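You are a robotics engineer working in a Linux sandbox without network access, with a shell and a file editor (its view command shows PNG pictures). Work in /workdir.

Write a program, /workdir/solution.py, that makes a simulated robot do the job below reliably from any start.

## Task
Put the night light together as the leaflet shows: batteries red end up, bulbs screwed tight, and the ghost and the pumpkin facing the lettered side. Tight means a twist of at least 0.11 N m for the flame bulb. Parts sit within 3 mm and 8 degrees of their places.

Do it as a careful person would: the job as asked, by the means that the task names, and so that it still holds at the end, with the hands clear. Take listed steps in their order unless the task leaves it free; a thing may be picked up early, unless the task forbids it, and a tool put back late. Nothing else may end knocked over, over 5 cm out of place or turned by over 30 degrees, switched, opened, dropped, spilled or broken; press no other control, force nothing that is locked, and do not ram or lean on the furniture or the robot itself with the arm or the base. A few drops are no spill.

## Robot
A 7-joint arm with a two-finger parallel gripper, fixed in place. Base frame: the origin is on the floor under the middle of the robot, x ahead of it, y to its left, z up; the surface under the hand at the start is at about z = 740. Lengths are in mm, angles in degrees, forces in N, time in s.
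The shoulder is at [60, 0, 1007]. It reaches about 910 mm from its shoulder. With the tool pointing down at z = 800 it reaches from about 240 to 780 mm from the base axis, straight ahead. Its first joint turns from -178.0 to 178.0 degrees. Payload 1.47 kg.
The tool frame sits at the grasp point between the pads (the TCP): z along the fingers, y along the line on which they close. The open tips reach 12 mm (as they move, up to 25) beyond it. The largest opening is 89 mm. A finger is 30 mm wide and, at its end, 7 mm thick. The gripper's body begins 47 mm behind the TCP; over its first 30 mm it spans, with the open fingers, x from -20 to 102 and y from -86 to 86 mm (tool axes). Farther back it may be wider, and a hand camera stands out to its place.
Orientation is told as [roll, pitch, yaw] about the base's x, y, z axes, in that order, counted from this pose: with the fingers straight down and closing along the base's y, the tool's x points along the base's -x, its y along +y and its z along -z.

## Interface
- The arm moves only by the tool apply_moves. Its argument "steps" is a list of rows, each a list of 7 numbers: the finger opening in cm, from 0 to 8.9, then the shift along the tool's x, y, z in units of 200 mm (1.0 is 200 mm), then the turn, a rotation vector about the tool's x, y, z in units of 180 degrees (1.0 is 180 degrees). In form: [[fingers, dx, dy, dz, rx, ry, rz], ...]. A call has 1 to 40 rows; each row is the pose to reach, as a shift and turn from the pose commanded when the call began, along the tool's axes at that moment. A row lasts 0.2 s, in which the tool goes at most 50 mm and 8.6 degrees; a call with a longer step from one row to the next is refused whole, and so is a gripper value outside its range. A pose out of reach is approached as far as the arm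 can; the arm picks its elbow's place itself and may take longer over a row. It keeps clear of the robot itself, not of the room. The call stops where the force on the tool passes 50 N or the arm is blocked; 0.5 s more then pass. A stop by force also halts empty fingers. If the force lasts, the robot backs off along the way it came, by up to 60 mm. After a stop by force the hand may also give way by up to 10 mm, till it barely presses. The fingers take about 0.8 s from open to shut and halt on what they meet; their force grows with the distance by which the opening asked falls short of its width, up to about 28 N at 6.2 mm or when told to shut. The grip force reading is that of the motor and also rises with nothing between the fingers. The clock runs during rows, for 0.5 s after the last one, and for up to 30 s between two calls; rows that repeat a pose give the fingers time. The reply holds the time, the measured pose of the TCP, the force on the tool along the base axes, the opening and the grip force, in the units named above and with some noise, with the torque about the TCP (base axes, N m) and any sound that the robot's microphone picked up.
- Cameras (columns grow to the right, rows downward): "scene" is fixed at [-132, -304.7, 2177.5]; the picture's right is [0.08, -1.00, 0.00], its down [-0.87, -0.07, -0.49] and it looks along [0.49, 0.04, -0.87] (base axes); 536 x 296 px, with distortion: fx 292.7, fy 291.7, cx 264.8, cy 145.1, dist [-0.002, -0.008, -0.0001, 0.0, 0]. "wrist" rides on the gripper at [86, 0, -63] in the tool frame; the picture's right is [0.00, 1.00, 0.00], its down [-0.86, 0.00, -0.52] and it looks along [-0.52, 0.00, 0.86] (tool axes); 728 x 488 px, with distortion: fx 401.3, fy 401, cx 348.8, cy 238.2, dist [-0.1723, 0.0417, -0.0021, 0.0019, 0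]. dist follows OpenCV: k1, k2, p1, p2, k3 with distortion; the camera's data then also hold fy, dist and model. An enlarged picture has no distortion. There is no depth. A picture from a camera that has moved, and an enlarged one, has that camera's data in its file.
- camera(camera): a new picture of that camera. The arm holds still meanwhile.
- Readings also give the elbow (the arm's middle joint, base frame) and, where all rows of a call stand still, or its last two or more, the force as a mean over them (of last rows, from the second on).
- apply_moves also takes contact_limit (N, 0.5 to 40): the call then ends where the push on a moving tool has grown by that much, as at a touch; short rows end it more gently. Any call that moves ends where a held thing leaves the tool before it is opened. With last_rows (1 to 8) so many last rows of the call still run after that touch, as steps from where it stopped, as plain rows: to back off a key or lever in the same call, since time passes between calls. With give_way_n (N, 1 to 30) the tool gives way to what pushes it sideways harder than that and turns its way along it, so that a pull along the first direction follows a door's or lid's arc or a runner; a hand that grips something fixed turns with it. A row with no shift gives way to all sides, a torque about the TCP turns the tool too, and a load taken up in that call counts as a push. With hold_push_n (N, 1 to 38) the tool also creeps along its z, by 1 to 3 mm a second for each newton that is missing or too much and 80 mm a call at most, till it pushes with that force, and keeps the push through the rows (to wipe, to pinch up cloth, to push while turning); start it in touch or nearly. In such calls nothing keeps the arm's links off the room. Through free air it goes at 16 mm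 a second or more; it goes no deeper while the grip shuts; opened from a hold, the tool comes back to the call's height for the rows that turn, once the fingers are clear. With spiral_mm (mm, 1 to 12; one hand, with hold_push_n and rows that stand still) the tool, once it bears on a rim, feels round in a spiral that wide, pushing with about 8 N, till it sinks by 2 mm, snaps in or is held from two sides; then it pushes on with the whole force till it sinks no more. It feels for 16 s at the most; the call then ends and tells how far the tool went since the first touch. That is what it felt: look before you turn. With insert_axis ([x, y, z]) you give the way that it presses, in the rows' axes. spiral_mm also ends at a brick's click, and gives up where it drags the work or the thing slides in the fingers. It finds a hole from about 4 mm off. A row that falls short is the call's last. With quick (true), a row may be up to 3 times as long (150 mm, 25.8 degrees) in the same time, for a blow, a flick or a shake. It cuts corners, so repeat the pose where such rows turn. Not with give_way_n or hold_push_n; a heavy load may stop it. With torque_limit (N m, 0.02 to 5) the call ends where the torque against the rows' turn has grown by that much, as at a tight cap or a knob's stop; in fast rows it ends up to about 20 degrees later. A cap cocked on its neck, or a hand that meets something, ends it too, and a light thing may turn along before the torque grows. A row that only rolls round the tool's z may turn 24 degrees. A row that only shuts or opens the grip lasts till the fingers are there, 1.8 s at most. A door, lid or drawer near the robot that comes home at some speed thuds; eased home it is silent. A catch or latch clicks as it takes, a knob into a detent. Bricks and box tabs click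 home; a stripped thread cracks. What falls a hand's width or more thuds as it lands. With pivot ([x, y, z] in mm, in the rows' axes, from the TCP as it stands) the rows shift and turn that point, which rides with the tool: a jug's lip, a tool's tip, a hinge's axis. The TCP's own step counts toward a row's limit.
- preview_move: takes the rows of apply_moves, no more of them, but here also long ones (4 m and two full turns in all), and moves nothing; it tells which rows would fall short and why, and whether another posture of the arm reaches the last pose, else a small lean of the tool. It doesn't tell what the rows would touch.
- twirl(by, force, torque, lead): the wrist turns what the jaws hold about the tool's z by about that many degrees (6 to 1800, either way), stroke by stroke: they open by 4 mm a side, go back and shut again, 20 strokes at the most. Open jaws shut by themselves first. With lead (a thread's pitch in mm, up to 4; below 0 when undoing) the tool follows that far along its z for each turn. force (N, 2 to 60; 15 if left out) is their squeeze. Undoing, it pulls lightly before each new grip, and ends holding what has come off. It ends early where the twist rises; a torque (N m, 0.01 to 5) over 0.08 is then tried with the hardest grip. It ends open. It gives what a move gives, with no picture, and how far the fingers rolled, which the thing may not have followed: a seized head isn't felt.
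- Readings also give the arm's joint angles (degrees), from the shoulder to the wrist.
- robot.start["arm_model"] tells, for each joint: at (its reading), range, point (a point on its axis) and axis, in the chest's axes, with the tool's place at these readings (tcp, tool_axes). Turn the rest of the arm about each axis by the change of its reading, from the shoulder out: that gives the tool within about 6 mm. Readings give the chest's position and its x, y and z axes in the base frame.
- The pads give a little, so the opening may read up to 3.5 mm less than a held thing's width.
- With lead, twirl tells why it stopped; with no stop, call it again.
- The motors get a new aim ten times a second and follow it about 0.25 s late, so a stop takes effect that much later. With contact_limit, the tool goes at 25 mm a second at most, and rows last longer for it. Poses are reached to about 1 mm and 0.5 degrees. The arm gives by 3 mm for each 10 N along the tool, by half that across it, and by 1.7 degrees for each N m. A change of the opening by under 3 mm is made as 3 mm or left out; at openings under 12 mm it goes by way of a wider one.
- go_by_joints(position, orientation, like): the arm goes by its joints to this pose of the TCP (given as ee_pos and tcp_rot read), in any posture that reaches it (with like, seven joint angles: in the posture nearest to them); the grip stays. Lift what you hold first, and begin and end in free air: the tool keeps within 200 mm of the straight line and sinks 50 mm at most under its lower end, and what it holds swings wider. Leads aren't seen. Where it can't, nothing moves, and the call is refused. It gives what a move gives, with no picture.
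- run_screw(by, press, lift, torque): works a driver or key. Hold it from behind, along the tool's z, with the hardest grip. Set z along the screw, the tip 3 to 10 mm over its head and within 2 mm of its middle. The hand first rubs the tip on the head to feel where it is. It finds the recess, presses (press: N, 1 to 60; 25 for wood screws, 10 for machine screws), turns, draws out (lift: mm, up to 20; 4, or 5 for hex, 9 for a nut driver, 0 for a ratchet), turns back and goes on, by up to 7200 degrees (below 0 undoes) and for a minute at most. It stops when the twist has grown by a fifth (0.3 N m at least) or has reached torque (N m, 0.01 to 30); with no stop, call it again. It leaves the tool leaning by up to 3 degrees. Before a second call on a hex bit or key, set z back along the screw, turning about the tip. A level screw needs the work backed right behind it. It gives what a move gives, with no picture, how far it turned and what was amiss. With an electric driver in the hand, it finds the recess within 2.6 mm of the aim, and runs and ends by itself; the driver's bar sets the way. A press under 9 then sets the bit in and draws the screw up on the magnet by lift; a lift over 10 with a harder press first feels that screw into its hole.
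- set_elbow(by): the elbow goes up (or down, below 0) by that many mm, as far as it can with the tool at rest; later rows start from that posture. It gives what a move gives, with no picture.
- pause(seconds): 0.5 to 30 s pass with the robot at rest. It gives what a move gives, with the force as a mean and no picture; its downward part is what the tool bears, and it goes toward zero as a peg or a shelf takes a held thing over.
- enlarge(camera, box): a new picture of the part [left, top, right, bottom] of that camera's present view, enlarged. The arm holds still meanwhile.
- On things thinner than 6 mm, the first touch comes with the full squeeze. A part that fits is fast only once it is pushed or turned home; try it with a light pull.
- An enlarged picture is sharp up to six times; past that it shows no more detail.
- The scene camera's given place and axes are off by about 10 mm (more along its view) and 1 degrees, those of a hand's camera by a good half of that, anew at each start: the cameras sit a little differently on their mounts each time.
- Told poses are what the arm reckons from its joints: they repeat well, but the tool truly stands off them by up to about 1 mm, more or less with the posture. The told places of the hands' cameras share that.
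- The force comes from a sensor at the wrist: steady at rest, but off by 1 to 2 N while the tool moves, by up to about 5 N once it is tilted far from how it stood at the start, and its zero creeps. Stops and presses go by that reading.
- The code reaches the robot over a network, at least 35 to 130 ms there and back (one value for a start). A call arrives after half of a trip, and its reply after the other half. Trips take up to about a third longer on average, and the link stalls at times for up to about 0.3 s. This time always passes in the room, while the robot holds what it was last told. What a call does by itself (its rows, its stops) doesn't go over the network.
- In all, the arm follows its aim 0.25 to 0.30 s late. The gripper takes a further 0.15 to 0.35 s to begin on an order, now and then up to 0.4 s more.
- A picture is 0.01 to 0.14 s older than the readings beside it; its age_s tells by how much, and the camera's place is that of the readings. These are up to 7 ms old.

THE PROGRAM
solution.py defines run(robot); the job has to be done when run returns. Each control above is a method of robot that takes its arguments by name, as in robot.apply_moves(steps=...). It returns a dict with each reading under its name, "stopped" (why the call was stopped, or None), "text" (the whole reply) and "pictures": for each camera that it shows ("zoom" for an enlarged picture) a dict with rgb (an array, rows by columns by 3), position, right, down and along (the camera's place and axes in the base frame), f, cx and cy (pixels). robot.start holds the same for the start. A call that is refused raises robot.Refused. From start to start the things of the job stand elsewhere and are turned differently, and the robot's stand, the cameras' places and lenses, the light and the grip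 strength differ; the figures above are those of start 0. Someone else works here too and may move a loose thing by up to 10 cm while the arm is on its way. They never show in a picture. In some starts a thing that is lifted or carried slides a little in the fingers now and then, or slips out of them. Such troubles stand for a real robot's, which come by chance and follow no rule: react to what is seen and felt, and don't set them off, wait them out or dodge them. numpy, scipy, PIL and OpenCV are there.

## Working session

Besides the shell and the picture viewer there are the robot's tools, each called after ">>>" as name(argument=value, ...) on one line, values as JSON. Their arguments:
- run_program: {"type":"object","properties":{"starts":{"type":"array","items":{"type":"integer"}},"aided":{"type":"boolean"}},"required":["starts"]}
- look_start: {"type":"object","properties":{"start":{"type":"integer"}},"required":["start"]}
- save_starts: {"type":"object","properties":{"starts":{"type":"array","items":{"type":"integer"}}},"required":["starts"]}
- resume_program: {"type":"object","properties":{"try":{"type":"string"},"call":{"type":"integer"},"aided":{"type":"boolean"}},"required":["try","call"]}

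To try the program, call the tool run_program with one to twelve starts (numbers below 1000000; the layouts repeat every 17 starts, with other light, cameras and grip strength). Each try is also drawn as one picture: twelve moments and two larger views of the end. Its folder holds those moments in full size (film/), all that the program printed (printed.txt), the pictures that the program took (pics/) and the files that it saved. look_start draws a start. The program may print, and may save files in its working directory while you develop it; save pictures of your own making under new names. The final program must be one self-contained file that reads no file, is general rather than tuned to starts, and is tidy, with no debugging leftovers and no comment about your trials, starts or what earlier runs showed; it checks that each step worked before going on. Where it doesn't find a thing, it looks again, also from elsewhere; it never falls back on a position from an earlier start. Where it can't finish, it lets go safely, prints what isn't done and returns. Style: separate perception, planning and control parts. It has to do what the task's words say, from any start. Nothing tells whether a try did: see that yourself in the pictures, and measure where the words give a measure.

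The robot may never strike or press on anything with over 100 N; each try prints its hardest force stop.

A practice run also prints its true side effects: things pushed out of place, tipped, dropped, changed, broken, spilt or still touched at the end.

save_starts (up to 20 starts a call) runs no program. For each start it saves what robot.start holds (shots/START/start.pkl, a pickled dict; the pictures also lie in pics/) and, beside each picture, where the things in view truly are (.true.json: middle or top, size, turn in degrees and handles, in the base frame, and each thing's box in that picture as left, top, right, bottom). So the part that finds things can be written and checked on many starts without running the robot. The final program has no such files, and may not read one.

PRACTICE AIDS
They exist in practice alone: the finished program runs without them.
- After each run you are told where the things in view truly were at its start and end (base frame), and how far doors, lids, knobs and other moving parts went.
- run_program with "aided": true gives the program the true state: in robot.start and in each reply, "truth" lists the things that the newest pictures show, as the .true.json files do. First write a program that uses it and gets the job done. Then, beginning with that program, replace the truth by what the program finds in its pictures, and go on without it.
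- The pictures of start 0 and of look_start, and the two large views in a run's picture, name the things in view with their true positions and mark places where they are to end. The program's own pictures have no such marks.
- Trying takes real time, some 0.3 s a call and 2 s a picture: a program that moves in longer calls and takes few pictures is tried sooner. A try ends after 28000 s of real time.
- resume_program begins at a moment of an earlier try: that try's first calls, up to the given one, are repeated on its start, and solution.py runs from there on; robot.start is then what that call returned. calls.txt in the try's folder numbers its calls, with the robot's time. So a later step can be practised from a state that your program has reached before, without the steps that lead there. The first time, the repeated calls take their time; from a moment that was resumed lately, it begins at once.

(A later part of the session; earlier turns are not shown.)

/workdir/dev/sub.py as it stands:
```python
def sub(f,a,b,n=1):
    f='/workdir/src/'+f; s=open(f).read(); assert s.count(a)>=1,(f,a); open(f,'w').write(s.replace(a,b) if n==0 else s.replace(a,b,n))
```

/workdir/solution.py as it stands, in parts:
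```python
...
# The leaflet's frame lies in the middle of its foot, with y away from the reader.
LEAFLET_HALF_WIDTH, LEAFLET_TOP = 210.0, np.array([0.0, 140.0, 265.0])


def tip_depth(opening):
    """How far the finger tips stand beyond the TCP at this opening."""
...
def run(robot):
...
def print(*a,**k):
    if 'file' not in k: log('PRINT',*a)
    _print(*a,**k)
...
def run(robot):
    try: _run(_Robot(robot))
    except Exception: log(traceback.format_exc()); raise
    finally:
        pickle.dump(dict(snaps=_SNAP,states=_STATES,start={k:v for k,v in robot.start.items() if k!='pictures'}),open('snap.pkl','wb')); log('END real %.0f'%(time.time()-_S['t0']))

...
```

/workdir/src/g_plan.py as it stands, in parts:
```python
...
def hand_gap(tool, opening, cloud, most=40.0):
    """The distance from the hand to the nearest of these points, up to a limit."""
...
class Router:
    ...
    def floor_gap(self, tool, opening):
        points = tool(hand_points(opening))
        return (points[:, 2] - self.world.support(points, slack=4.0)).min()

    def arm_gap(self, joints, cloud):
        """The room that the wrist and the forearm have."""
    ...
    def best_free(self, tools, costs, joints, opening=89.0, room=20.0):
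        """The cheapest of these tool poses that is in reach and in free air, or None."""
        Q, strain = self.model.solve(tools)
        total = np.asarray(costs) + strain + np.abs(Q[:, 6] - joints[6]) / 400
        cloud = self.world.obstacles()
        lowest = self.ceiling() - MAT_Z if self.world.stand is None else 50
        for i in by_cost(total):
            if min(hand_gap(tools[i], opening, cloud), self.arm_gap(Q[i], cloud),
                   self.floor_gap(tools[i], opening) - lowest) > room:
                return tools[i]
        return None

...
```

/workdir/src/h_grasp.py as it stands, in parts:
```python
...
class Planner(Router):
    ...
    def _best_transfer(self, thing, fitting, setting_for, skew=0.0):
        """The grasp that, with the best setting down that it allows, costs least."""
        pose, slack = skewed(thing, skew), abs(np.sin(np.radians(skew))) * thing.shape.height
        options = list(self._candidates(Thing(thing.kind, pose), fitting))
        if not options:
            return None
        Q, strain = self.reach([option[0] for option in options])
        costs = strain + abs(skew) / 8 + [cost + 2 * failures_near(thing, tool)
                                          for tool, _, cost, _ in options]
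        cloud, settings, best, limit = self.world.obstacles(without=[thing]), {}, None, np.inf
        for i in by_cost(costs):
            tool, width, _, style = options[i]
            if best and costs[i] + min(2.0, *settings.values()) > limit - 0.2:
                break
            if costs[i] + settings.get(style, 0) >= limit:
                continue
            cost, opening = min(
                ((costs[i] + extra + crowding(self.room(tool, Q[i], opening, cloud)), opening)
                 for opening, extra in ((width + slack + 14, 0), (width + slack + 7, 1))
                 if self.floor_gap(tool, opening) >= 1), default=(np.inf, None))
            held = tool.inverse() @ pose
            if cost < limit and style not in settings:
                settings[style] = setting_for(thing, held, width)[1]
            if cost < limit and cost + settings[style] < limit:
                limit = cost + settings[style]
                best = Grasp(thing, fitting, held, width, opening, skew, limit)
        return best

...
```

>>> run_program(starts=[31,211,215,218,222,228,229,239,246,268], aided=true)

```text
start 31: the program ran to its end; ended at 1827 s after 733 calls; force stops 0; side effects: none; picture: runs/026_start31/film.png
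truly, at the start (base frame, mm): candle stand middle [624.0, 278.0, 809.0], turned 118.0 degrees; drip collar middle [410.0, 381.0, 755.0], turned 177.0 degrees; battery middle [391.0, 253.0, 771.0], turned 46.0 degrees; drip collar middle [332.0, 421.0, 755.0], turned -43.0 degrees; battery middle [145.0, 502.0, 765.0], turned -20.0 degrees; drip collar middle [166.0, 418.0, 755.0], turned 104.0 degrees; battery middle [502.0, 531.0, 747.0], turned 135.0 degrees; ghost shade middle [881.0, 118.0, 776.0], turned -139.0 degrees; pumpkin shade middle [514.0, 127.0, 774.0], turned 26.0 degrees; candy corn shade middle [713.0, 58.0, 777.0], turned -180.0 degrees; flame bulb middle [633.0, 95.0, 761.0], turned 79.0 degrees; flame bulb middle [753.0, -117.0, 761.0], turned 11.0 degrees; flame bulb middle [663.0, 3.0, 761.0], turned -55.0 degrees; lamp board middle [542.0, 229.0, 751.0], turned -43.0 degrees
truly, at the end (base frame, mm): candle stand middle [624.0, 278.0, 809.0], turned 118.0 degrees; drip collar middle [587.0, 349.0, 795.0], turned 103.0 degrees; drip collar middle [662.0, 208.0, 795.0], turned -93.0 degrees; drip collar middle [625.0, 278.0, 820.0], turned 57.0 degrees; ghost shade middle [661.0, 207.0, 890.0], turned 117.0 degrees; pumpkin shade middle [625.0, 278.0, 913.0], turned 118.0 degrees; candy corn shade middle [587.0, 349.0, 891.0], turned -147.0 degrees; flame bulb middle [587.0, 348.0, 866.0], turned 132.0 degrees; flame bulb middle [624.0, 278.0, 891.0], turned -81.0 degrees; flame bulb middle [662.0, 207.0, 866.0], turned -98.0 degrees; lamp board middle [542.0, 229.0, 751.0], turned -43.0 degrees
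truly, parts that move: brown carton left bottom flap turns from 90 (shut) to 0 (open) degrees: 0 at the start, 0 to 0 on the way, 0 at the end; brown carton front bottom flap turns from 90 (shut) to 0 (open) degrees: 0 at the start, 0 to 0 on the way, 0 at the end; brown carton back bottom flap turns from 90 (shut) to 0 (open) degrees: 0 at the start, 0 to 0 on the way, 0 at the end; brown carton back wall turns from 90 (shut) to 0 (open) degrees: 178 at the start, 178 to 178 on the way, 178 at the end
collar, left tube: the fingers missed the collar
collar, left tube: the collar slipped out of the fingers
battery, left tube: the battery slipped out of the fingers
bulb, left tube: the bulb slipped out of the fingers
ghost, left tube: the ghost slipped out of the fingers
corn, right tube: the corn slipped out of the fingers
pumpkin, middle tube: the pumpkin slipped out of the fingers
The night light is put together.

start 211: the program ran to its end; ended at 1592 s after 613 calls; force stops 0; side effects: none; picture: runs/026_start211/film.png
truly, at the start (base frame, mm): candle stand middle [558.0, -195.0, 809.0], turned -101.0 degrees; drip collar middle [388.0, -75.0, 755.0], turned 84.0 degrees; battery middle [362.0, -17.0, 771.0], turned 125.0 degrees; drip collar middle [396.0, 87.0, 755.0], turned 47.0 degrees; battery middle [591.0, 131.0, 771.0], turned -173.0 degrees; drip collar middle [592.0, 27.0, 755.0], turned -32.0 degrees; battery middle [491.0, 232.0, 765.0], turned -171.0 degrees; ghost shade middle [416.0, -697.0, 770.0], turned -100.0 degrees; pumpkin shade middle [439.0, -341.0, 774.0], turned 135.0 degrees; candy corn shade middle [393.0, -619.0, 777.0], turned -105.0 degrees; flame bulb middle [362.0, -315.0, 761.0], turned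 -4.0 degrees; flame bulb middle [611.0, -555.0, 755.0], turned 168.0 degrees; lamp board middle [449.0, -210.0, 751.0], turned -90.0 degrees
truly, at the end (base frame, mm): candle stand middle [558.0, -195.0, 809.0], turned -101.0 degrees; drip collar middle [558.0, -196.0, 820.0], turned 77.0 degrees; drip collar middle [543.0, -274.0, 795.0], turned 65.0 degrees; drip collar middle [574.0, -117.0, 795.0], turned -62.0 degrees; ghost shade middle [574.0, -117.0, 890.0], turned -102.0 degrees; pumpkin shade middle [557.0, -196.0, 913.0], turned -102.0 degrees; candy corn shade middle [543.0, -274.0, 891.0], turned -65.0 degrees; flame bulb middle [558.0, -195.0, 891.0], turned -170.0 degrees; flame bulb middle [543.0, -274.0, 866.0], turned -53.0 degrees; flame bulb middle [574.0, -117.0, 866.0], turned 78.0 degrees; lamp board middle [449.0, -210.0, 751.0], turned -90.0 degrees; night light leaflet middle [770.0, -259.0, 873.0], turned -97.0 degrees
collar, left tube: the collar slipped out of the fingers
battery, left tube: the battery slipped out of the fingers
bulb, left tube: the bulb slipped out of the fingers
ghost, left tube: the ghost slipped out of the fingers
corn, right tube: the corn slipped out of the fingers
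pumpkin, middle tube: the pumpkin slipped out of the fingers
pumpkin, middle tube: the pumpkin is turned by -101 degrees
The night light is put together.

start 215: the program ran to its end; ended at 1534 s after 588 calls; force stops 0; side effects: none; picture: runs/026_start215/film.png
truly, at the start (base frame, mm): candle stand middle [448.0, 352.0, 809.0], turned -53.0 degrees; drip collar middle [380.0, 250.0, 755.0], turned -124.0 degrees; battery middle [544.0, 433.0, 747.0], turned 137.0 degrees; drip collar middle [168.0, 441.0, 755.0], turned 38.0 degrees; battery middle [106.0, 460.0, 771.0], turned 100.0 degrees; drip collar middle [304.0, 634.0, 754.0], turned -120.0 degrees; battery middle [142.0, 610.0, 765.0], turned 138.0 degrees; ghost shade middle [785.0, 54.0, 776.0], turned 53.0 degrees; pumpkin shade middle [496.0, 100.0, 774.0], turned 75.0 degrees; candy corn shade middle [641.0, 1.0, 777.0], turned -134.0 degrees; flame bulb middle [473.0, 194.0, 761.0], turned -6.0 degrees; flame bulb middle [810.0, 169.0, 755.0], turned 16.0 degrees; flame bulb middle [725.0, -95.0, 755.0], turned 180.0 degrees; lamp board middle [431.0, 275.0, 751.0], turned -45.0 degrees; night light leaflet middle [613.0, 546.0, 873.0], turned -53.0 degrees
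truly, at the end (base frame, mm): candle stand middle [448.0, 353.0, 809.0], turned -53.0 degrees; drip collar middle [497.0, 289.0, 795.0], turned -132.0 degrees; drip collar middle [400.0, 417.0, 795.0], turned 4.0 degrees; drip collar middle [448.0, 353.0, 820.0], turned -143.0 degrees; ghost shade middle [401.0, 417.0, 890.0], turned -53.0 degrees; pumpkin shade middle [448.0, 353.0, 913.0], turned -50.0 degrees; candy corn shade middle [497.0, 289.0, 891.0], turned -94.0 degrees; flame bulb middle [496.0, 289.0, 866.0], turned -64.0 degrees; flame bulb middle [448.0, 353.0, 891.0], turned -121.0 degrees; flame bulb middle [400.0, 417.0, 866.0], turned -114.0 degrees; lamp board middle [431.0, 275.0, 751.0], turned -45.0 degrees; night light leaflet middle [613.0, 546.0, 873.0], turned -53.0 degrees
collar, left tube: the fingers missed the collar
collar, left tube: the collar slipped out of the fingers
battery, left tube: the battery slipped out of the fingers
bulb, left tube: the bulb slipped out of the fingers
ghost, left tube: the ghost slipped out of the fingers
corn, right tube: the corn slipped out of the fingers
pumpkin, middle tube: the pumpkin slipped out of the fingers
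The night light is put together.

start 218: the program ran to its end; ended at 1412 s after 583 calls; force stops 0; side effects: none; picture: runs/026_start218/film.png
truly, at the start (base frame, mm): candle stand middle [624.0, 278.0, 809.0], turned 118.0 degrees; drip collar middle [410.0, 381.0, 755.0], turned 177.0 degrees; battery middle [391.0, 253.0, 771.0], turned 46.0 degrees; drip collar middle [332.0, 421.0, 755.0], turned -43.0 degrees; drip collar middle [166.0, 418.0, 755.0], turned 104.0 degrees; ghost shade middle [881.0, 118.0, 776.0], turned -139.0 degrees; pumpkin shade middle [514.0, 127.0, 774.0], turned 26.0 degrees; candy corn shade middle [713.0, 58.0, 777.0], turned -180.0 degrees; flame bulb middle [633.0, 95.0, 761.0], turned 79.0 degrees; flame bulb middle [753.0, -117.0, 761.0], turned 11.0 degrees; flame bulb middle [663.0, 3.0, 761.0], turned -55.0 degrees
truly, at the end (base frame, mm): candle stand middle [625.0, 278.0, 809.0], turned 117.0 degrees; drip collar middle [624.0, 278.0, 820.0], turned 145.0 degrees; drip collar middle [588.0, 349.0, 795.0], turned -60.0 degrees; drip collar middle [662.0, 207.0, 795.0], turned 32.0 degrees; ghost shade middle [661.0, 207.0, 890.0], turned 116.0 degrees; pumpkin shade middle [624.0, 278.0, 913.0], turned 118.0 degrees; candy corn shade middle [588.0, 348.0, 891.0], turned -143.0 degrees; flame bulb middle [662.0, 207.0, 866.0], turned -80.0 degrees; flame bulb middle [625.0, 278.0, 891.0], turned -102.0 degrees; flame bulb middle [588.0, 349.0, 866.0], turned 101.0 degrees; lamp board middle [542.0, 229.0, 751.0], turned -43.0 degrees
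collar, left tube: the collar slipped out of the fingers
battery, left tube: the battery slipped out of the fingers
bulb, left tube: the bulb slipped out of the fingers
ghost, left tube: the ghost slipped out of the fingers
corn, right tube: the corn slipped out of the fingers
pumpkin, middle tube: the pumpkin slipped out of the fingers
ghost, left tube: the ghost is turned by -5 degrees
The night light is put together.

start 222: the program ran to its end; ended at 1325 s after 515 calls; force stops 0; side effects: none; picture: runs/026_start222/film.png
truly, at the start (base frame, mm): candle stand middle [564.0, 317.0, 809.0], turned -28.0 degrees; drip collar middle [412.0, 265.0, 755.0], turned -167.0 degrees; battery middle [295.0, 292.0, 771.0], turned 1.0 degrees; drip collar middle [373.0, 589.0, 755.0], turned -29.0 degrees; battery middle [280.0, 423.0, 771.0], turned 50.0 degrees; drip collar middle [222.0, 527.0, 755.0], turned -107.0 degrees; battery middle [158.0, 455.0, 771.0], turned -116.0 degrees; ghost shade middle [911.0, -88.0, 770.0], turned -112.0 degrees; pumpkin shade middle [535.0, 101.0, 774.0], turned 64.0 degrees; candy corn shade middle [611.0, -28.0, 777.0], turned -135.0 degrees; flame bulb middle [689.0, 98.0, 761.0], turned -5.0 degrees; flame bulb middle [679.0, -44.0, 761.0], turned 66.0 degrees; flame bulb middle [820.0, 134.0, 761.0], turned -79.0 degrees; lamp board middle [515.0, 236.0, 751.0], turned -46.0 degrees
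truly, at the end (base frame, mm): candle stand middle [564.0, 316.0, 809.0], turned -28.0 degrees; drip collar middle [564.0, 316.0, 820.0], turned -179.0 degrees; drip collar middle [494.0, 353.0, 795.0], turned -42.0 degrees; drip collar middle [635.0, 279.0, 795.0], turned 177.0 degrees; ghost shade middle [494.0, 354.0, 890.0], turned -28.0 degrees; pumpkin shade middle [564.0, 317.0, 913.0], turned -28.0 degrees; candy corn shade middle [635.0, 279.0, 891.0], turned -125.0 degrees; flame bulb middle [635.0, 278.0, 866.0], turned -85.0 degrees; flame bulb middle [493.0, 353.0, 866.0], turned 180.0 degrees; flame bulb middle [564.0, 316.0, 891.0], turned -107.0 degrees; lamp board middle [515.0, 236.0, 751.0], turned -46.0 degrees; night light leaflet middle [709.0, 478.0, 873.0], turned -45.0 degrees
truly, parts that move: brown carton back bottom flap turns from 90 (shut) to 0 (open) degrees: 0 at the start, 0 to 0 on the way, 0 at the end; brown carton back wall turns from 90 (shut) to 0 (open) degrees: 178 at the start, 178 to 178 on the way, 178 at the end
collar, left tube: the collar slipped out of the fingers
battery, left tube: the battery slipped out of the fingers
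bulb, left tube: the bulb slipped out of the fingers
ghost, left tube: the ghost slipped out of the fingers
corn, right tube: the corn slipped out of the fingers
pumpkin, middle tube: the pumpkin slipped out of the fingers
The night light is put together.

start 228: the program ran to its end; ended at 1300 s after 524 calls; force stops 0; side effects: none; picture: runs/026_start228/film.png
truly, at the start (base frame, mm): candle stand middle [558.0, -195.0, 809.0], turned -101.0 degrees; drip collar middle [388.0, -75.0, 755.0], turned 84.0 degrees; battery middle [362.0, -17.0, 771.0], turned 125.0 degrees; drip collar middle [396.0, 87.0, 755.0], turned 47.0 degrees; battery middle [591.0, 131.0, 771.0], turned -173.0 degrees; drip collar middle [592.0, 27.0, 755.0], turned -33.0 degrees; battery middle [491.0, 232.0, 765.0], turned -171.0 degrees; ghost shade middle [415.0, -697.0, 770.0], turned -100.0 degrees; pumpkin shade middle [439.0, -341.0, 774.0], turned 135.0 degrees; candy corn shade middle [393.0, -619.0, 777.0], turned -105.0 degrees; flame bulb middle [362.0, -315.0, 761.0], turned -4.0 degrees; flame bulb middle [611.0, -555.0, 755.0], turned 168.0 degrees; flame bulb middle [357.0, -452.0, 761.0], turned 133.0 degrees; lamp board middle [449.0, -210.0, 751.0], turned -90.0 degrees
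truly, at the end (base frame, mm): candle stand middle [558.0, -196.0, 809.0], turned -101.0 degrees; drip collar middle [558.0, -196.0, 820.0], turned 74.0 degrees; drip collar middle [542.0, -275.0, 795.0], turned 5.0 degrees; drip collar middle [574.0, -118.0, 795.0], turned -39.0 degrees; ghost shade middle [492.0, -745.0, 761.0], turned 127.0 degrees; pumpkin shade middle [439.0, -341.0, 774.0], turned 135.0 degrees; candy corn shade middle [393.0, -619.0, 777.0], turned -105.0 degrees; flame bulb middle [542.0, -274.0, 866.0], turned -113.0 degrees; flame bulb middle [558.0, -196.0, 891.0], turned -124.0 degrees; flame bulb middle [573.0, -117.0, 866.0], turned 75.0 degrees
collar, left tube: the collar slipped out of the fingers
battery, left tube: the battery slipped out of the fingers
bulb, left tube: the bulb slipped out of the fingers
ghost, left tube: the ghost slipped out of the fingers
Giving up: Refused('9.0 is not a number from 0 to 8.9')
withdrawing: 9.0 is not a number from 0 to 8.9
withdrawing: 9.0 is not a number from 0 to 8.9
withdrawing: 9.0 is not a number from 0 to 8.9
Not done: ghost on the left tube, corn on the right tube, pumpkin on the middle tube

start 229: the program ran to its end; ended at 1736 s after 670 calls; force stops 0; side effects: none; picture: runs/026_start229/film.png
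truly, at the start (base frame, mm): candle stand middle [327.0, -98.0, 809.0], turned -67.0 degrees; drip collar middle [439.0, 99.0, 755.0], turned -137.0 degrees; battery middle [534.0, -90.0, 771.0], turned -89.0 degrees; drip collar middle [587.0, 168.0, 755.0], turned -63.0 degrees; battery middle [456.0, 299.0, 771.0], turned -142.0 degrees; drip collar middle [395.0, 293.0, 755.0], turned 60.0 degrees; battery middle [510.0, 280.0, 771.0], turned -16.0 degrees; pumpkin shade middle [488.0, -178.0, 774.0], turned 85.0 degrees; flame bulb middle [353.0, -324.0, 761.0], turned -107.0 degrees; flame bulb middle [629.0, -350.0, 755.0], turned -81.0 degrees; flame bulb middle [351.0, -403.0, 761.0], turned -117.0 degrees; lamp board middle [439.0, -107.0, 751.0], turned -91.0 degrees; night light leaflet middle [762.0, -64.0, 873.0], turned -94.0 degrees
truly, at the end (base frame, mm): candle stand middle [326.0, -97.0, 809.0], turned -68.0 degrees; drip collar middle [325.0, -98.0, 820.0], turned -173.0 degrees; drip collar middle [295.0, -23.0, 795.0], turned -173.0 degrees; drip collar middle [355.0, -172.0, 795.0], turned -7.0 degrees; ghost shade middle [295.0, -23.0, 890.0], turned -64.0 degrees; pumpkin shade middle [325.0, -98.0, 913.0], turned -67.0 degrees; candy corn shade middle [356.0, -171.0, 891.0], turned -65.0 degrees; flame bulb middle [356.0, -172.0, 866.0], turned 33.0 degrees; flame bulb middle [326.0, -97.0, 891.0], turned 54.0 degrees; flame bulb middle [295.0, -23.0, 866.0], turned 49.0 degrees; lamp board middle [439.0, -107.0, 751.0], turned -91.0 degrees
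collar, left tube: the collar slipped out of the fingers
collar, left tube: the collar can't go on its tube in this grasp
battery, left tube: the battery slipped out of the fingers
bulb, left tube: the bulb slipped out of the fingers
bulb, left tube: the bulb isn't on its thread
ghost, left tube: the ghost wasn't where it had been seen
ghost, left tube: the ghost slipped out of the fingers
corn, right tube: the corn slipped out of the fingers
pumpkin, middle tube: the pumpkin slipped out of the fingers
The night light is put together.

start 239: the program ran to its end; ended at 1533 s after 605 calls; force stops 0; side effects: none; picture: runs/026_start239/film.png
truly, at the start (base frame, mm): candle stand middle [564.0, 317.0, 809.0], turned -28.0 degrees; drip collar middle [412.0, 265.0, 755.0], turned -167.0 degrees; battery middle [295.0, 292.0, 771.0], turned 1.0 degrees; drip collar middle [373.0, 589.0, 755.0], turned -29.0 degrees; ghost shade middle [911.0, -88.0, 770.0], turned -112.0 degrees; pumpkin shade middle [535.0, 101.0, 774.0], turned 64.0 degrees; candy corn shade middle [611.0, -28.0, 777.0], turned -135.0 degrees; flame bulb middle [689.0, 98.0, 761.0], turned -5.0 degrees; flame bulb middle [679.0, -44.0, 761.0], turned 66.0 degrees; flame bulb middle [820.0, 134.0, 761.0], turned -79.0 degrees; lamp board middle [515.0, 236.0, 751.0], turned -46.0 degrees; night light leaflet middle [709.0, 478.0, 873.0], turned -45.0 degrees
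truly, at the end (base frame, mm): candle stand middle [564.0, 317.0, 809.0], turned -28.0 degrees; drip collar middle [565.0, 317.0, 820.0], turned -165.0 degrees; drip collar middle [635.0, 280.0, 795.0], turned -25.0 degrees; drip collar middle [494.0, 355.0, 795.0], turned -155.0 degrees; ghost shade middle [494.0, 355.0, 890.0], turned -28.0 degrees; pumpkin shade middle [565.0, 318.0, 914.0], turned -28.0 degrees; candy corn shade middle [634.0, 280.0, 891.0], turned 53.0 degrees; flame bulb middle [635.0, 280.0, 866.0], turned -81.0 degrees; flame bulb middle [493.0, 355.0, 866.0], turned 173.0 degrees; flame bulb middle [564.0, 317.0, 891.0], turned -50.0 degrees; lamp board middle [515.0, 236.0, 751.0], turned -46.0 degrees; night light leaflet middle [709.0, 478.0, 873.0], turned -45.0 degrees
truly, parts that move: brown carton left bottom flap turns from 90 (shut) to 0 (open) degrees: 0 at the start, 0 to 0 on the way, 0 at the end
collar, left tube: the collar slipped out of the fingers
battery, left tube: the battery slipped out of the fingers
bulb, left tube: the bulb slipped out of the fingers
ghost, left tube: the ghost slipped out of the fingers
ghost, left tube: the ghost wasn't where it had been seen
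corn, right tube: the corn slipped out of the fingers
pumpkin, middle tube: the pumpkin slipped out of the fingers
The night light is put together.

start 246: the program ran to its end; ended at 1583 s after 621 calls; force stops 0; side effects: none; picture: runs/026_start246/film.png
truly, at the start (base frame, mm): candle stand middle [327.0, -98.0, 809.0], turned -67.0 degrees; drip collar middle [439.0, 99.0, 755.0], turned -137.0 degrees; drip collar middle [587.0, 168.0, 755.0], turned -63.0 degrees; ghost shade middle [626.0, -510.0, 770.0], turned 7.0 degrees; pumpkin shade middle [488.0, -178.0, 774.0], turned 85.0 degrees; candy corn shade middle [383.0, -509.0, 777.0], turned 154.0 degrees; flame bulb middle [352.0, -325.0, 761.0], turned -107.0 degrees; flame bulb middle [629.0, -350.0, 755.0], turned -81.0 degrees; flame bulb middle [350.0, -403.0, 761.0], turned -117.0 degrees; lamp board middle [439.0, -107.0, 751.0], turned -91.0 degrees
truly, at the end (base frame, mm): candle stand middle [325.0, -98.0, 809.0], turned -67.0 degrees; drip collar middle [356.0, -171.0, 795.0], turned -177.0 degrees; drip collar middle [294.0, -25.0, 795.0], turned -2.0 degrees; drip collar middle [326.0, -98.0, 820.0], turned -8.0 degrees; ghost shade middle [295.0, -24.0, 890.0], turned -66.0 degrees; pumpkin shade middle [326.0, -98.0, 913.0], turned -65.0 degrees; candy corn shade middle [357.0, -172.0, 891.0], turned -169.0 degrees; flame bulb middle [356.0, -172.0, 866.0], turned 45.0 degrees; flame bulb middle [325.0, -98.0, 891.0], turned 55.0 degrees; flame bulb middle [294.0, -24.0, 866.0], turned 48.0 degrees; lamp board middle [439.0, -107.0, 751.0], turned -91.0 degrees
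truly, parts that move: brown carton left bottom flap turns from 90 (shut) to 0 (open) degrees: 0 at the start, 0 to 0 on the way, 0 at the end
collar, left tube: the collar slipped out of the fingers
battery, left tube: the battery slipped out of the fingers
bulb, left tube: the bulb slipped out of the fingers
ghost, left tube: the ghost slipped out of the fingers
ghost, left tube: the ghost is turned by -7 degrees
ghost, left tube: the ghost is turned by 9 degrees
corn, right tube: the corn slipped out of the fingers
pumpkin, middle tube: the pumpkin slipped out of the fingers
The night light is put together.

start 268: the program ran to its end; ended at 1477 s after 562 calls; force stops 0; side effects: none; picture: runs/026_start268/film.png
truly, at the start (base frame, mm): candle stand middle [505.0, 320.0, 809.0], turned 152.0 degrees; drip collar middle [341.0, 303.0, 755.0], turned -19.0 degrees; battery middle [329.0, 425.0, 771.0], turned 31.0 degrees; drip collar middle [157.0, 445.0, 755.0], turned 41.0 degrees; battery middle [219.0, 589.0, 771.0], turned 55.0 degrees; drip collar middle [186.0, 366.0, 755.0], turned 28.0 degrees; battery middle [356.0, 512.0, 771.0], turned 81.0 degrees; ghost shade middle [789.0, 163.0, 773.0], turned -103.0 degrees; pumpkin shade middle [588.0, 59.0, 774.0], turned 16.0 degrees; candy corn shade middle [833.0, 82.0, 777.0], turned 74.0 degrees; flame bulb middle [528.0, 1.0, 761.0], turned -119.0 degrees; flame bulb middle [744.0, -2.0, 761.0], turned 1.0 degrees; flame bulb middle [725.0, -88.0, 761.0], turned -49.0 degrees; lamp board middle [463.0, 232.0, 751.0], turned -45.0 degrees; night light leaflet middle [670.0, 504.0, 873.0], turned -40.0 degrees
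truly, at the end (base frame, mm): candle stand middle [506.0, 320.0, 809.0], turned 152.0 degrees; drip collar middle [577.0, 282.0, 795.0], turned 59.0 degrees; drip collar middle [507.0, 320.0, 820.0], turned -4.0 degrees; drip collar middle [436.0, 358.0, 795.0], turned 10.0 degrees; ghost shade middle [577.0, 282.0, 890.0], turned 154.0 degrees; pumpkin shade middle [507.0, 319.0, 914.0], turned 156.0 degrees; candy corn shade middle [436.0, 359.0, 891.0], turned -57.0 degrees; flame bulb middle [576.0, 282.0, 866.0], turned -83.0 degrees; flame bulb middle [506.0, 320.0, 891.0], turned 97.0 degrees; flame bulb middle [436.0, 358.0, 866.0], turned 86.0 degrees; lamp board middle [463.0, 232.0, 751.0], turned -45.0 degrees; night light leaflet middle [670.0, 504.0, 873.0], turned -40.0 degrees
truly, parts that move: brown carton left bottom flap turns from 90 (shut) to 0 (open) degrees: 0 at the start, 0 to 0 on the way, 0 at the end; brown carton back bottom flap turns from 90 (shut) to 0 (open) degrees: 0 at the start, 0 to 0 on the way, 0 at the end; brown carton back wall turns from 90 (shut) to 0 (open) degrees: 178 at the start, 178 to 178 on the way, 178 at the end; brown carton front bottom flap turns from 90 (shut) to 0 (open) degrees: 0 at the start, 0 to 0 on the way, 0 at the end
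collar, left tube: the collar slipped out of the fingers
battery, left tube: the battery slipped out of the fingers
bulb, left tube: the bulb slipped out of the fingers
ghost, left tube: the ghost slipped out of the fingers
corn, right tube: the corn slipped out of the fingers
pumpkin, middle tube: the pumpkin slipped out of the fingers
The night light is put together.
```

```bash
cd /workdir; grep -n "89" src/*.py; awk '/STEP ghost/{p=1} /STEP corn/{p=0} p' runs/026_start246/dev.log | grep -v "stop apply" | cut -c1-170; echo; awk '/STEP bulb 0/{p=1} /STEP bulb 2/{p=0} p' runs/026_start229/dev.log | grep -v "stop apply" | cut -c1-170
```

```text
src/g_plan.py:105:    def best_free(self, tools, costs, joints, opening=89.0, room=20.0):
src/k_hand.py:23:        self.asked_opening = 89.0
src/k_hand.py:75:        self.asked_opening = float(np.clip(opening, 0, 89))
src/m_scout.py:18:                self.hand.asked_opening = 89.0
 360  1014s STEP ghost 0 real 1686 cpu 68
 363  1024s  relocate ghost True 0.97 [-0.2 -0.6  1.9] err [-0.3 -2.4  1.3] tilt 0/0 yaw 42
 363  1024s  face ghost False 168 err [-0.3 -2.4  1.3] tilt 0/0 yaw -150
 367  1035s  relocate ghost True 1.0 [-1.2  1.3  0.4] err [-1.1 -1.4  1.7] tilt 0/0 yaw -150
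 367  1035s  face ghost False 125 err [-1.1 -1.4  1.7] tilt 0/0 yaw -25
 371  1047s  relocate ghost True 1.0 [ 0.1 -2.  -0.1] err [-1.  -3.1  1.6] tilt 0/0 yaw -25
 371  1047s  face ghost True 26 err [-1.  -3.1  1.6] tilt 0/0 yaw 1
 371  1047s GRASP ghost 0 ('ghost', 'fit', 'cost 4.4 skew 0 lean 20 pitch 20', array([ 625. , -513.1,  771.6]))
 374  1056s  untwist [-40.   63.4 -33.2  27.9  46.2  82.7 119.3] [-46.6  -7.5  -1.6 108.8  16.6  67.  121.6]
 377  1067s  relocate ghost True 0.96 [-0.5  1.3 -0.4] err [-1.5 -2.   1.2] tilt 0/0 yaw 1
 381  1076s  grip 44.5 22.0 [-0.7 -0.2 -0.6] [-45.6  66.9  -1.4  49.5  20.9  52.6 117.9]
 382  1077s DROP ghost 149
 385  1083s PRINT ghost, left tube: the ghost slipped out of the fingers
 385  1083s STEP ghost 0 real 1737 cpu 71
 388  1091s  untwist [-80.8 -57.7  26.7 149.4  35.7 102.9 119.4] [-36.  -20.3  -1.5 117.3  19.8  91.7 147.8]
 390  1094s  candle 0.93 [0.8 0.1 0.6]
 390  1094s  on_tube ghost False 0.02 [-0.   0.  12.2] err [-169.8  380.9  125.2] tilt 0/93 yaw -104
 395  1105s  find_stand 2 0.0 None
 395  1105s  parts 2 [('ghost', [300.0, 32.0], 92)] missing []
 399  1116s  relocate ghost True 0.98 [-2.  -0.5  1.4] err [-2.1 -2.1  1.6] tilt 94/93 yaw 83
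 399  1116s  face ghost True -82 err [-2.1 -2.1  1.6] tilt 94/93 yaw 1
 399  1116s GRASP ghost 0 ('ghost', 'PARK', 'cost 2.5 skew 0 lean 4 pitch -90', array([ 463.9, -408.1,  768.6]))
 402  1127s  relocate ghost True 1.0 [2.1 0.2 0.2] err [-0.3 -2.2  2.3] tilt 93/93 yaw -2
 406  1136s  grip 45.1 26.5 [ 0.8 -0.5  0.4] [-50.9  33.    6.6 101.4  -3.4  48.5  19.5]
 410  1148s  in_hand True 0.8 [0.4 1.1 0.5] 0.0
 416  1158s GRASP ghost 0 ('ghost', 'fit', 'cost 5.2 skew 0 lean 54 pitch 40', array([ 444.8, -387.2,  768.4]))
 420  1172s  relocate ghost True 0.96 [-1.1  0.   1.4] err [-0.2 -1.5  2.9] tilt 93/93 yaw -1
 424  1181s  grip 46.1 27.7 [0.7 0.2 0.8] [-17.1  52.8 -15.3  81.3 -32.3  80.4 136.2]
 430  1196s  in_hand True 0.28 [-1.2  1.   1.2] 0.0
 430  1196s  face ghost False 0 err [ 0.8 -0.1 -0.1] tilt 0/2 yaw 2
 430  1196s  stand True 0.69 [-2.1  0.9 -0.7]
 432  1197s  in_hand True 0.26 [-0.2  0.4 -0.1] 0.0
 432  1197s  face ghost False 0 err [ 1.1 -0.5  0.2] tilt 0/2 yaw 3
 432  1197s  candle 0.76 [ 0.2 -1.3 -1. ]
 436  1207s  lower True [ 0.   0.7 12.6] [ 2.1  1.8 -0.6] [ 24.8 -30.1   4.1 161.9 -34.3  72.  -44.8]
 439  1210s  candle 0.82 [-0.7 -1.9 -0.2]
 439  1210s  on_tube ghost True 0.99 [-1.9  0.9 11.6] err [-0.2  0.5  0.7] tilt 2/0 yaw 7
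 439  1210s  face ghost False 0 err [-0.2  0.5  0.7] tilt 2/0 yaw 7
 443  1224s  candle 0.9 [0.8 1.1 0.7]
 443  1224s  on_tube ghost True 1.0 [-0.8 -1.  11.7] err [-0.6 -1.2  1.5] tilt 0/0 yaw 7
 443  1224s  face ghost True -7 err [-0.6 -1.2  1.5] tilt 0/0 yaw -0
 445  1225s  candle 0.92 [-0.3  0.1 -0. ]
 445  1225s  on_tube ghost True 1.0 [-0.7 -0.9 11.6] err [-0.8 -1.1  1.4] tilt 0/0 yaw -0
 445  1225s  face ghost True 0 err [-0.8 -1.1  1.4] tilt 0/0 yaw -0
 445  1225s PRINT ghost, left tube: the ghost is turned by -7 degrees
 445  1225s STEP ghost 0 real 1882 cpu 78
 445  1225s GRASP ghost 0 ('ghost', 'fit', 'cost 3.5 skew 0 lean 0 pitch 0', array([294.2, -24.1, 891.4]))
 447  1229s  relocate ghost True 1.0 [ 0.7 -0.8 -0.4] err [-0.1 -1.8  1.1] tilt 0/0 yaw 0
 451  1238s  grip 46.1 27.4 [ 0.2 -0.  -0.2] [ -0.8 -45.8  -5.  166.7  -4.8  59.2 126.9]
 452  1240s SHIFT stand belief [34.3 -0.5  0. ]
 455  1243s  in_hand True 0.66 [-2.9 -0.2  5.4] 0.0
 455  1243s  face ghost True 0 err [ 0.3  1.2 -3.9] tilt 0/1 yaw -0
 455  1243s  stand False 0.08 [0. 0. 0.]
 459  1253s REFUSED go_by_joints it found no way there; nothing moved
 460  1254s  untwist [  26.4 -109.1  -10.4  150.4  -26.3  106.5   13.1] [ 37.8 -98.7 -41.8 123.8 -61.  101.8  -9.3]
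 462  1256s  find_stand 1 0.8 (array([326.2, -97.2, 745.5]), np.float64(-67.3))
 466  1265s  in_hand True 0.76 [-0.9 -0.6  1.3] 0.0
 466  1265s  face ghost True -2 err [ 2.   1.6 -5.3] tilt 0/0 yaw -3
 466  1265s  stand True 0.82 [ 0.1 -1.   0.4]
 468  1267s  in_hand True 0.88 [-0.9  0.   1.6] 0.0
 468  1267s  face ghost True -1 err [ 2.1  2.8 -6.9] tilt 0/1 yaw -4
 468  1267s  candle 0.82 [-0.2 -0.6  0.8]
 481  1288s  lower True [-1.   0.7 13.4] [-0.5  5.1  3.3] [ -9.9 -47.6   3.2 166.1   2.6  61.2 109. ]
 484  1291s  candle 0.74 [-1.  -1.1  1. ]
 484  1291s  on_tube ghost True 1.0 [ 0.3 -0.5 12.2] err [ 0.2 -2.   1.3] tilt 0/0 yaw -8
 484  1291s  face ghost True 8 err [ 0.2 -2.   1.3] tilt 0/0 yaw -0
 486  1295s  candle 0.9 [-0.4  0.   0.6]
 486  1295s  on_tube ghost True 1.0 [-0.3 -0.9 11.9] err [-0.8 -1.7  1.6] tilt 0/0 yaw -0
 486  1295s  face ghost True 1 err [-0.8 -1.7  1.6] tilt 0/0 yaw 1
 486  1295s PRINT ghost, left tube: the ghost is turned by 9 degrees
 486  1295s STEP ghost 0 real 1990 cpu 83
 486  1295s GRASP ghost 0 ('ghost', 'fit', 'cost 3.9 skew 0 lean 0 pitch 0', array([293.2, -25.7, 891.6]))
 488  1298s  relocate ghost True 1.0 [ 0.3 -0.2 -0.7] err [-0.3 -1.7  0.8] tilt 1/0 yaw 1
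 492  1307s  grip 44.0 21.2 [-0.1 -0.   0.4] [ -1.4 -45.5  -4.6 166.4  -4.4  59.7 127.9]
 496  1312s  in_hand True 0.95 [-0.5 -0.6  0.7] 0.0
 496  1312s  face ghost True -1 err [ 0.1 -1.2  0.4] tilt 0/1 yaw -1
 496  1312s  stand True 0.83 [ 0.8  0.6 -1.1]
 498  1313s  in_hand True 0.97 [0.1 0.2 0.2] 0.0
 498  1313s  face ghost True 0 err [ 0.2 -1.5  0.3] tilt 0/1 yaw -1
 498  1313s  candle 0.87 [-0.5 -0.5  0.7]
 501  1321s  lower True [-0.3  0.6 11.4] [0.1 0.1 0.1] [ -2.9 -46.2  -3.7 166.8  -2.8  59.5 133.7]
 504  1324s  candle 0.83 [ 0.3 -0.7  0.8]
 504  1324s  on_tube ghost True 1.0 [ 0.1 -0.2 11.8] err [ 0.7 -2.   1.2] tilt 0/0 yaw -1
 504  1324s  face ghost True 1 err [ 0.7 -2.   1.2] tilt 0/0 yaw -0
 614  1572s STEP ghost 0 real 2283 cpu 103
 616  1576s  candle 0.9 [0.2 0.7 0.6]
 616  1576s  on_tube ghost True 1.0 [ 0.  -0.6 11.8] err [-1.1 -1.3  1.6] tilt 0/0 yaw 0
 616  1576s  face ghost True 0 err [-1.1 -1.3  1.6] tilt 0/0 yaw 0

 242   526s STEP bulb 0 real 912 cpu 71
 242   526s GRASP bulb 0 ('bulb', 'fit', 'cost 3.6 skew 0 lean 40 pitch 50', array([ 352.4, -322.6,  760.4]))
 245   535s  relocate bulb True 1.0 [-2.7 -0.5  2.6] err [-0.3  1.   0.7] tilt 90/90
 249   543s  grip 30.4 27.7 [-0.3 -0.4  0.3] [ -38.9   32.7  -24.6  110.5   40.1   77.4 -159.4]
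 250   544s DROP bulb 126
 253   548s PRINT bulb, left tube: the bulb slipped out of the fingers
 253   548s STEP bulb 0 real 938 cpu 73
 258   564s  untwist [-82.4 -58.5  29.3 151.7  37.6 101.6 117.6] [-34.9 -20.1  -1.6 117.2  19.5  91.6 148.5]
 260   566s  candle 0.86 [0.5 0.3 0.6]
 260   566s  on_tube bulb False 0.07 [ 0. -0. -6.] err [-62.1 289.1 114.8] tilt 0/110
 265   578s  find_stand 2 0.85 (array([327.2, -97. , 747.4]), np.float64(-67.3))
 265   578s  parts 2 [('bulb', [207.0, -77.0], 110)] missing []
 265   578s GRASP bulb 0 ('bulb', 'fit', 'cost 3.3 skew 0 lean 39 pitch 50', array([ 350.5, -401. ,  760. ]))
 268   589s  relocate bulb True 1.0 [-2.3  0.1  3.3] err [-0.7  1.1  0.8] tilt 90/90
 272   598s  grip 30.4 27.6 [ 0.3 -0.4  0.1] [ -83.3   39.7   20.4   99.2   19.    70.  -138.3]
 273   599s SHIFT stand belief [ -3.2 -50.8   0. ]
 276   607s  untwist [-35.2  -3.7  41.4 130.  -19.6  98.2 -22.7] [  6.   -6.7   1.8 109.5 -23.  122.  -29.5]
 279   611s  in_hand True 0.86 [-0.3  0.2  1.6] 2.6
 279   611s  stand False 0.16 [0. 0. 0.]
 282   622s  untwist [-22.5 -96.4 -24.7 148.8 -12.6  96.3 -31.2] [ -92.8  -22.7   -6.   123.3   30.1   83.5 -102.6]
 284   625s  find_stand 1 0.83 (array([328.1, -96.3, 747.3]), np.float64(-67.0))
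 287   634s  untwist [-77.9 -56.3  78.9 130.7  14.6  97.2 -62.3] [ 14.   -6.9   2.1 108.5 -19.3 122.1 -25. ]
 290   638s  in_hand True 0.23 [ 2.8 -0.3  0. ] 1.3
 290   638s  stand True 0.64 [-2.9 -0.2 -1. ]
 292   640s  in_hand True 0.14 [ 0.1  0.3 -0.1] 0.8
 292   640s  candle 0.67 [-0.6 -0.6 -0.1]
 300   651s  lower True [ 0.5  0.5 -4.1] [-0.1  0.  -0.5] [ 12.9   3.7   1.6 135.9 -18.1  86.4 -14.1]
 305   659s  candle 0.8 [0.4 0.3 0.5]
 305   659s  on_tube bulb True 0.77 [ 0.8 -0.9 -3.1] err [2.5 0.7 2.5] tilt 7/14
 305   659s PRINT bulb, left tube: the bulb isn't on its thread
 305   659s STEP bulb 0 real 1141 cpu 81
 305   659s GRASP bulb 0 ('bulb', 'fit', 'cost 1.5 skew 0 lean 23 pitch 30', array([290.5, -24.3, 875.5]))
 308   662s  relocate bulb True 0.96 [ 0.9  0.4 -1. ] err [-0.2  1.1  0.8] tilt 14/14
 312   671s  grip 30.8 27.6 [0.9 0.4 0.1] [  4.9 -25.3  -6.5 155.7  -7.2  65.8  -6. ]
 316   676s  in_hand True 0.89 [-0.2  0.   1.2] 19.1
 316   676s  stand True 0.87 [-0.9  0.3 -0.9]
 319   679s  in_hand True 0.95 [-1.5 -0.1 -0.3] 3.8
 319   679s  stand True 0.9 [ 0.3  0.2 -0.2]
 321   680s  in_hand True 0.99 [ 0.2 -0.3 -0.3] 0.2
 321   680s  candle 0.93 [ 0.2 -0.1  0.5]
 325   686s  lower True [-0.4 -0.  -6.3] [-0.3 -0.7 -0.9] [  3.2 -35.8  -7.7 163.7  -6.9  59.1  -8.9]
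 330   692s  candle 0.97 [-0.1  0.8  0.8]
 330   692s  on_tube bulb True 0.94 [ 0.4  0.2 -5.6] err [0.  0.6 1.1] tilt 0/0
 334   766s  twirl False 970.0 [ 0.5 -0.2 -2.8]
 335   766s   stop twirl the twist at the wrist rose to the torque asked for [0.0, -0.5, -1.2] 
 335   791s  twirl True 108.0 [-0.2  0.  -0.3]
 338   794s  candle 0.9 [-0.1  0.2  0.1]
 338   794s  on_tube bulb True 0.95 [  0.1  -0.  -12.4] err [-0.5  1.1  0.4] tilt 0/0
```

```bash
cd /workdir; python3 - <<'E'
exec(open('/workdir/dev/sub.py').read())
import subprocess
f=subprocess.run("grep -l 'def tip_depth' /workdir/src/*.py",shell=True,capture_output=True,text=True).stdout.split('/')[-1].strip()
sub(f,'''LEAFLET_HALF_WIDTH, LEAFLET_TOP = 210.0, np.array([0.0, 140.0, 265.0])
''','''LEAFLET_HALF_WIDTH, LEAFLET_TOP = 210.0, np.array([0.0, 140.0, 265.0])

WIDE_OPEN = 89.0
''')
sub('g_plan.py','''    def best_free(self, tools, costs, joints, opening=89.0, room=20.0):''','''    def best_free(self, tools, costs, joints, room=20.0):''')
sub('g_plan.py','''            if min(hand_gap(tools[i], opening, cloud), self.arm_gap(Q[i], cloud),
                   self.floor_gap(tools[i], opening) - lowest) > room:''','''            if min(hand_gap(tools[i], WIDE_OPEN, cloud), self.arm_gap(Q[i], cloud),
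                   self.floor_gap(tools[i], WIDE_OPEN) - lowest) > room:''')
sub('k_hand.py','self.asked_opening = 89.0','self.asked_opening = WIDE_OPEN')
sub('k_hand.py','np.clip(opening, 0, 89)','np.clip(opening, 0, WIDE_OPEN)')
sub('m_scout.py','self.hand.asked_opening = 89.0','self.hand.asked_opening = WIDE_OPEN')
sub('h_grasp.py','''                 if self.floor_gap(tool, opening) >= 1), default=(np.inf, None))''','''                 if opening < WIDE_OPEN and self.floor_gap(tool, opening) >= 1),
                default=(np.inf, None))''')
E
grep -n "best_free(" src/*.py; python3 -c "print(89.0/10<=8.9)"; dev/mk.sh; export OMP_NUM_THREADS=1 OPENBLAS_NUM_THREADS=1; grep -n "open(\|pickle\|truth\|log(" solution.py | grep -v "np.log"; wc solution.py; head -30 dev/t_stress.py
```

```text
src/g_plan.py:105:    def best_free(self, tools, costs, joints, room=20.0):
src/g_plan.py:126:        return self.best_free(tools, [(90 - elevation) / 20 + less / 60 + abs(twist) / 25
src/g_plan.py:140:        return self.best_free(tools, costs, joints)
src/g_plan.py:151:            tool = self.best_free(tools, np.arange(len(tools)) / 10, joints, room=30.0)
True
458:# Mean and spread of log(red / green), log(green / blue) and log(brightness) for each paint,
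  2448  13248 113946 solution.py
exec(open('/workdir/dev/replay.py').read())
import time
ST=pickle.load(open('/workdir/shots/0/start.pkl','rb')); MODEL=ArmModel(ST); MOUNT=planner('014_start10',World()).mount
LAYS=[(501,204,-45,71,13,-87),(515,236,-46,-24,92,18),(431,275,-45,10,-112,-15),(402,-206,-90,-62,113,2),(449,-110,-90,0,60,0),(395,310,-45,0,61,0),(449,-210,-90,-15,109,-11),(439,-107,-91,-7,-112,24),(436,270,-45,0,59,0),(431,275,-45,-42,66,-8),(474,310,-44,-26,106,172),(463,232,-45,-33,92,-163),(542,229,-43,27,92,161),(399,-210,-90,0,60,0),(325,381,-45,-1,60,0)]
XR={'collar':(-440,40),'battery':(-480,70),'bulb':(80,490),'ghost':(250,510),'pumpkin':(-30,210),'corn':(240,420)}
def layout(seed):
    g=np.random.default_rng(seed); a=LAYS[g.integers(len(LAYS))]; b=LAYS[g.integers(len(LAYS))]; W=World()
    W.mat=Pose([a[0],a[1],MAT_Z],turn(UP,a[2])); W.stand=W.mat@Pose([b[3],b[4],0],turn(UP,b[5]+g.uniform(-8,8)))
    W.leaflet=W.mat@Pose([g.uniform(-70,30),g.uniform(205,228),-6],turn(UP,g.uniform(-8,8)))
    for k in range(3):
        p=W.mat([-250-60*k,90,0]); W.things.append(Thing('cup',Pose(p)))
    for kind,(lo,hi) in XR.items():
        for _ in range(KINDS[kind].count):
            while True:
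                p=W.mat([g.uniform(lo,hi),g.uniform(-120,200),0]); tilt=90 if kind=='bulb' or (kind=='battery' and g.random()<.25) else 0
                t=Thing(kind,rest_pose(W,SHAPES[kind],p,tilt,g.uniform(0,360))); t.face_known=True
                if np.ptp(W.support(t.cloud,2))>0 or np.hypot(*p[:2])>915 or np.hypot(*p[:2])<290: continue
                c=W.obstacles(); c=c[c[:,2]<800]
                if W.leaflet.local(t.cloud)[:,1].max()>0 and abs(W.leaflet.local(p)[0])<240: continue
                if np.linalg.norm(c[:,None,:2]-t.cloud[None,::9,:2],axis=2).min()>12 and plate_distance(W.stand.local(t.cloud)).min()>8: break
            W.things.append(t)
    return W
def simulate(W):
    PL=Planner(MODEL,W,MOUNT); o=[]
    for kind,tube in STEPS:
        for n in range(5):
            t0=time.time(); g=PL.next_grasp(kind,tube); dt=time.time()-t0
            if g is None: o.append(f'STUCK {kind}{tube} '+str([(W.mat.local(t.middle)[:2].round().tolist(),round(np.hypot(*t.middle[:2])),round(t.tilt)) for t in W.loose(kind)])); W.things.remove(W.loose(kind)[0]); break
            t=g.thing
            if g.cost>9 or t.kind!=kind or g.skew or dt>25: o.append(f'{kind}{tube}:{t.kind} {"fit" if g.fitting else "park"} c{g.cost:.0f} s{g.skew} {dt:.0f}s')
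```

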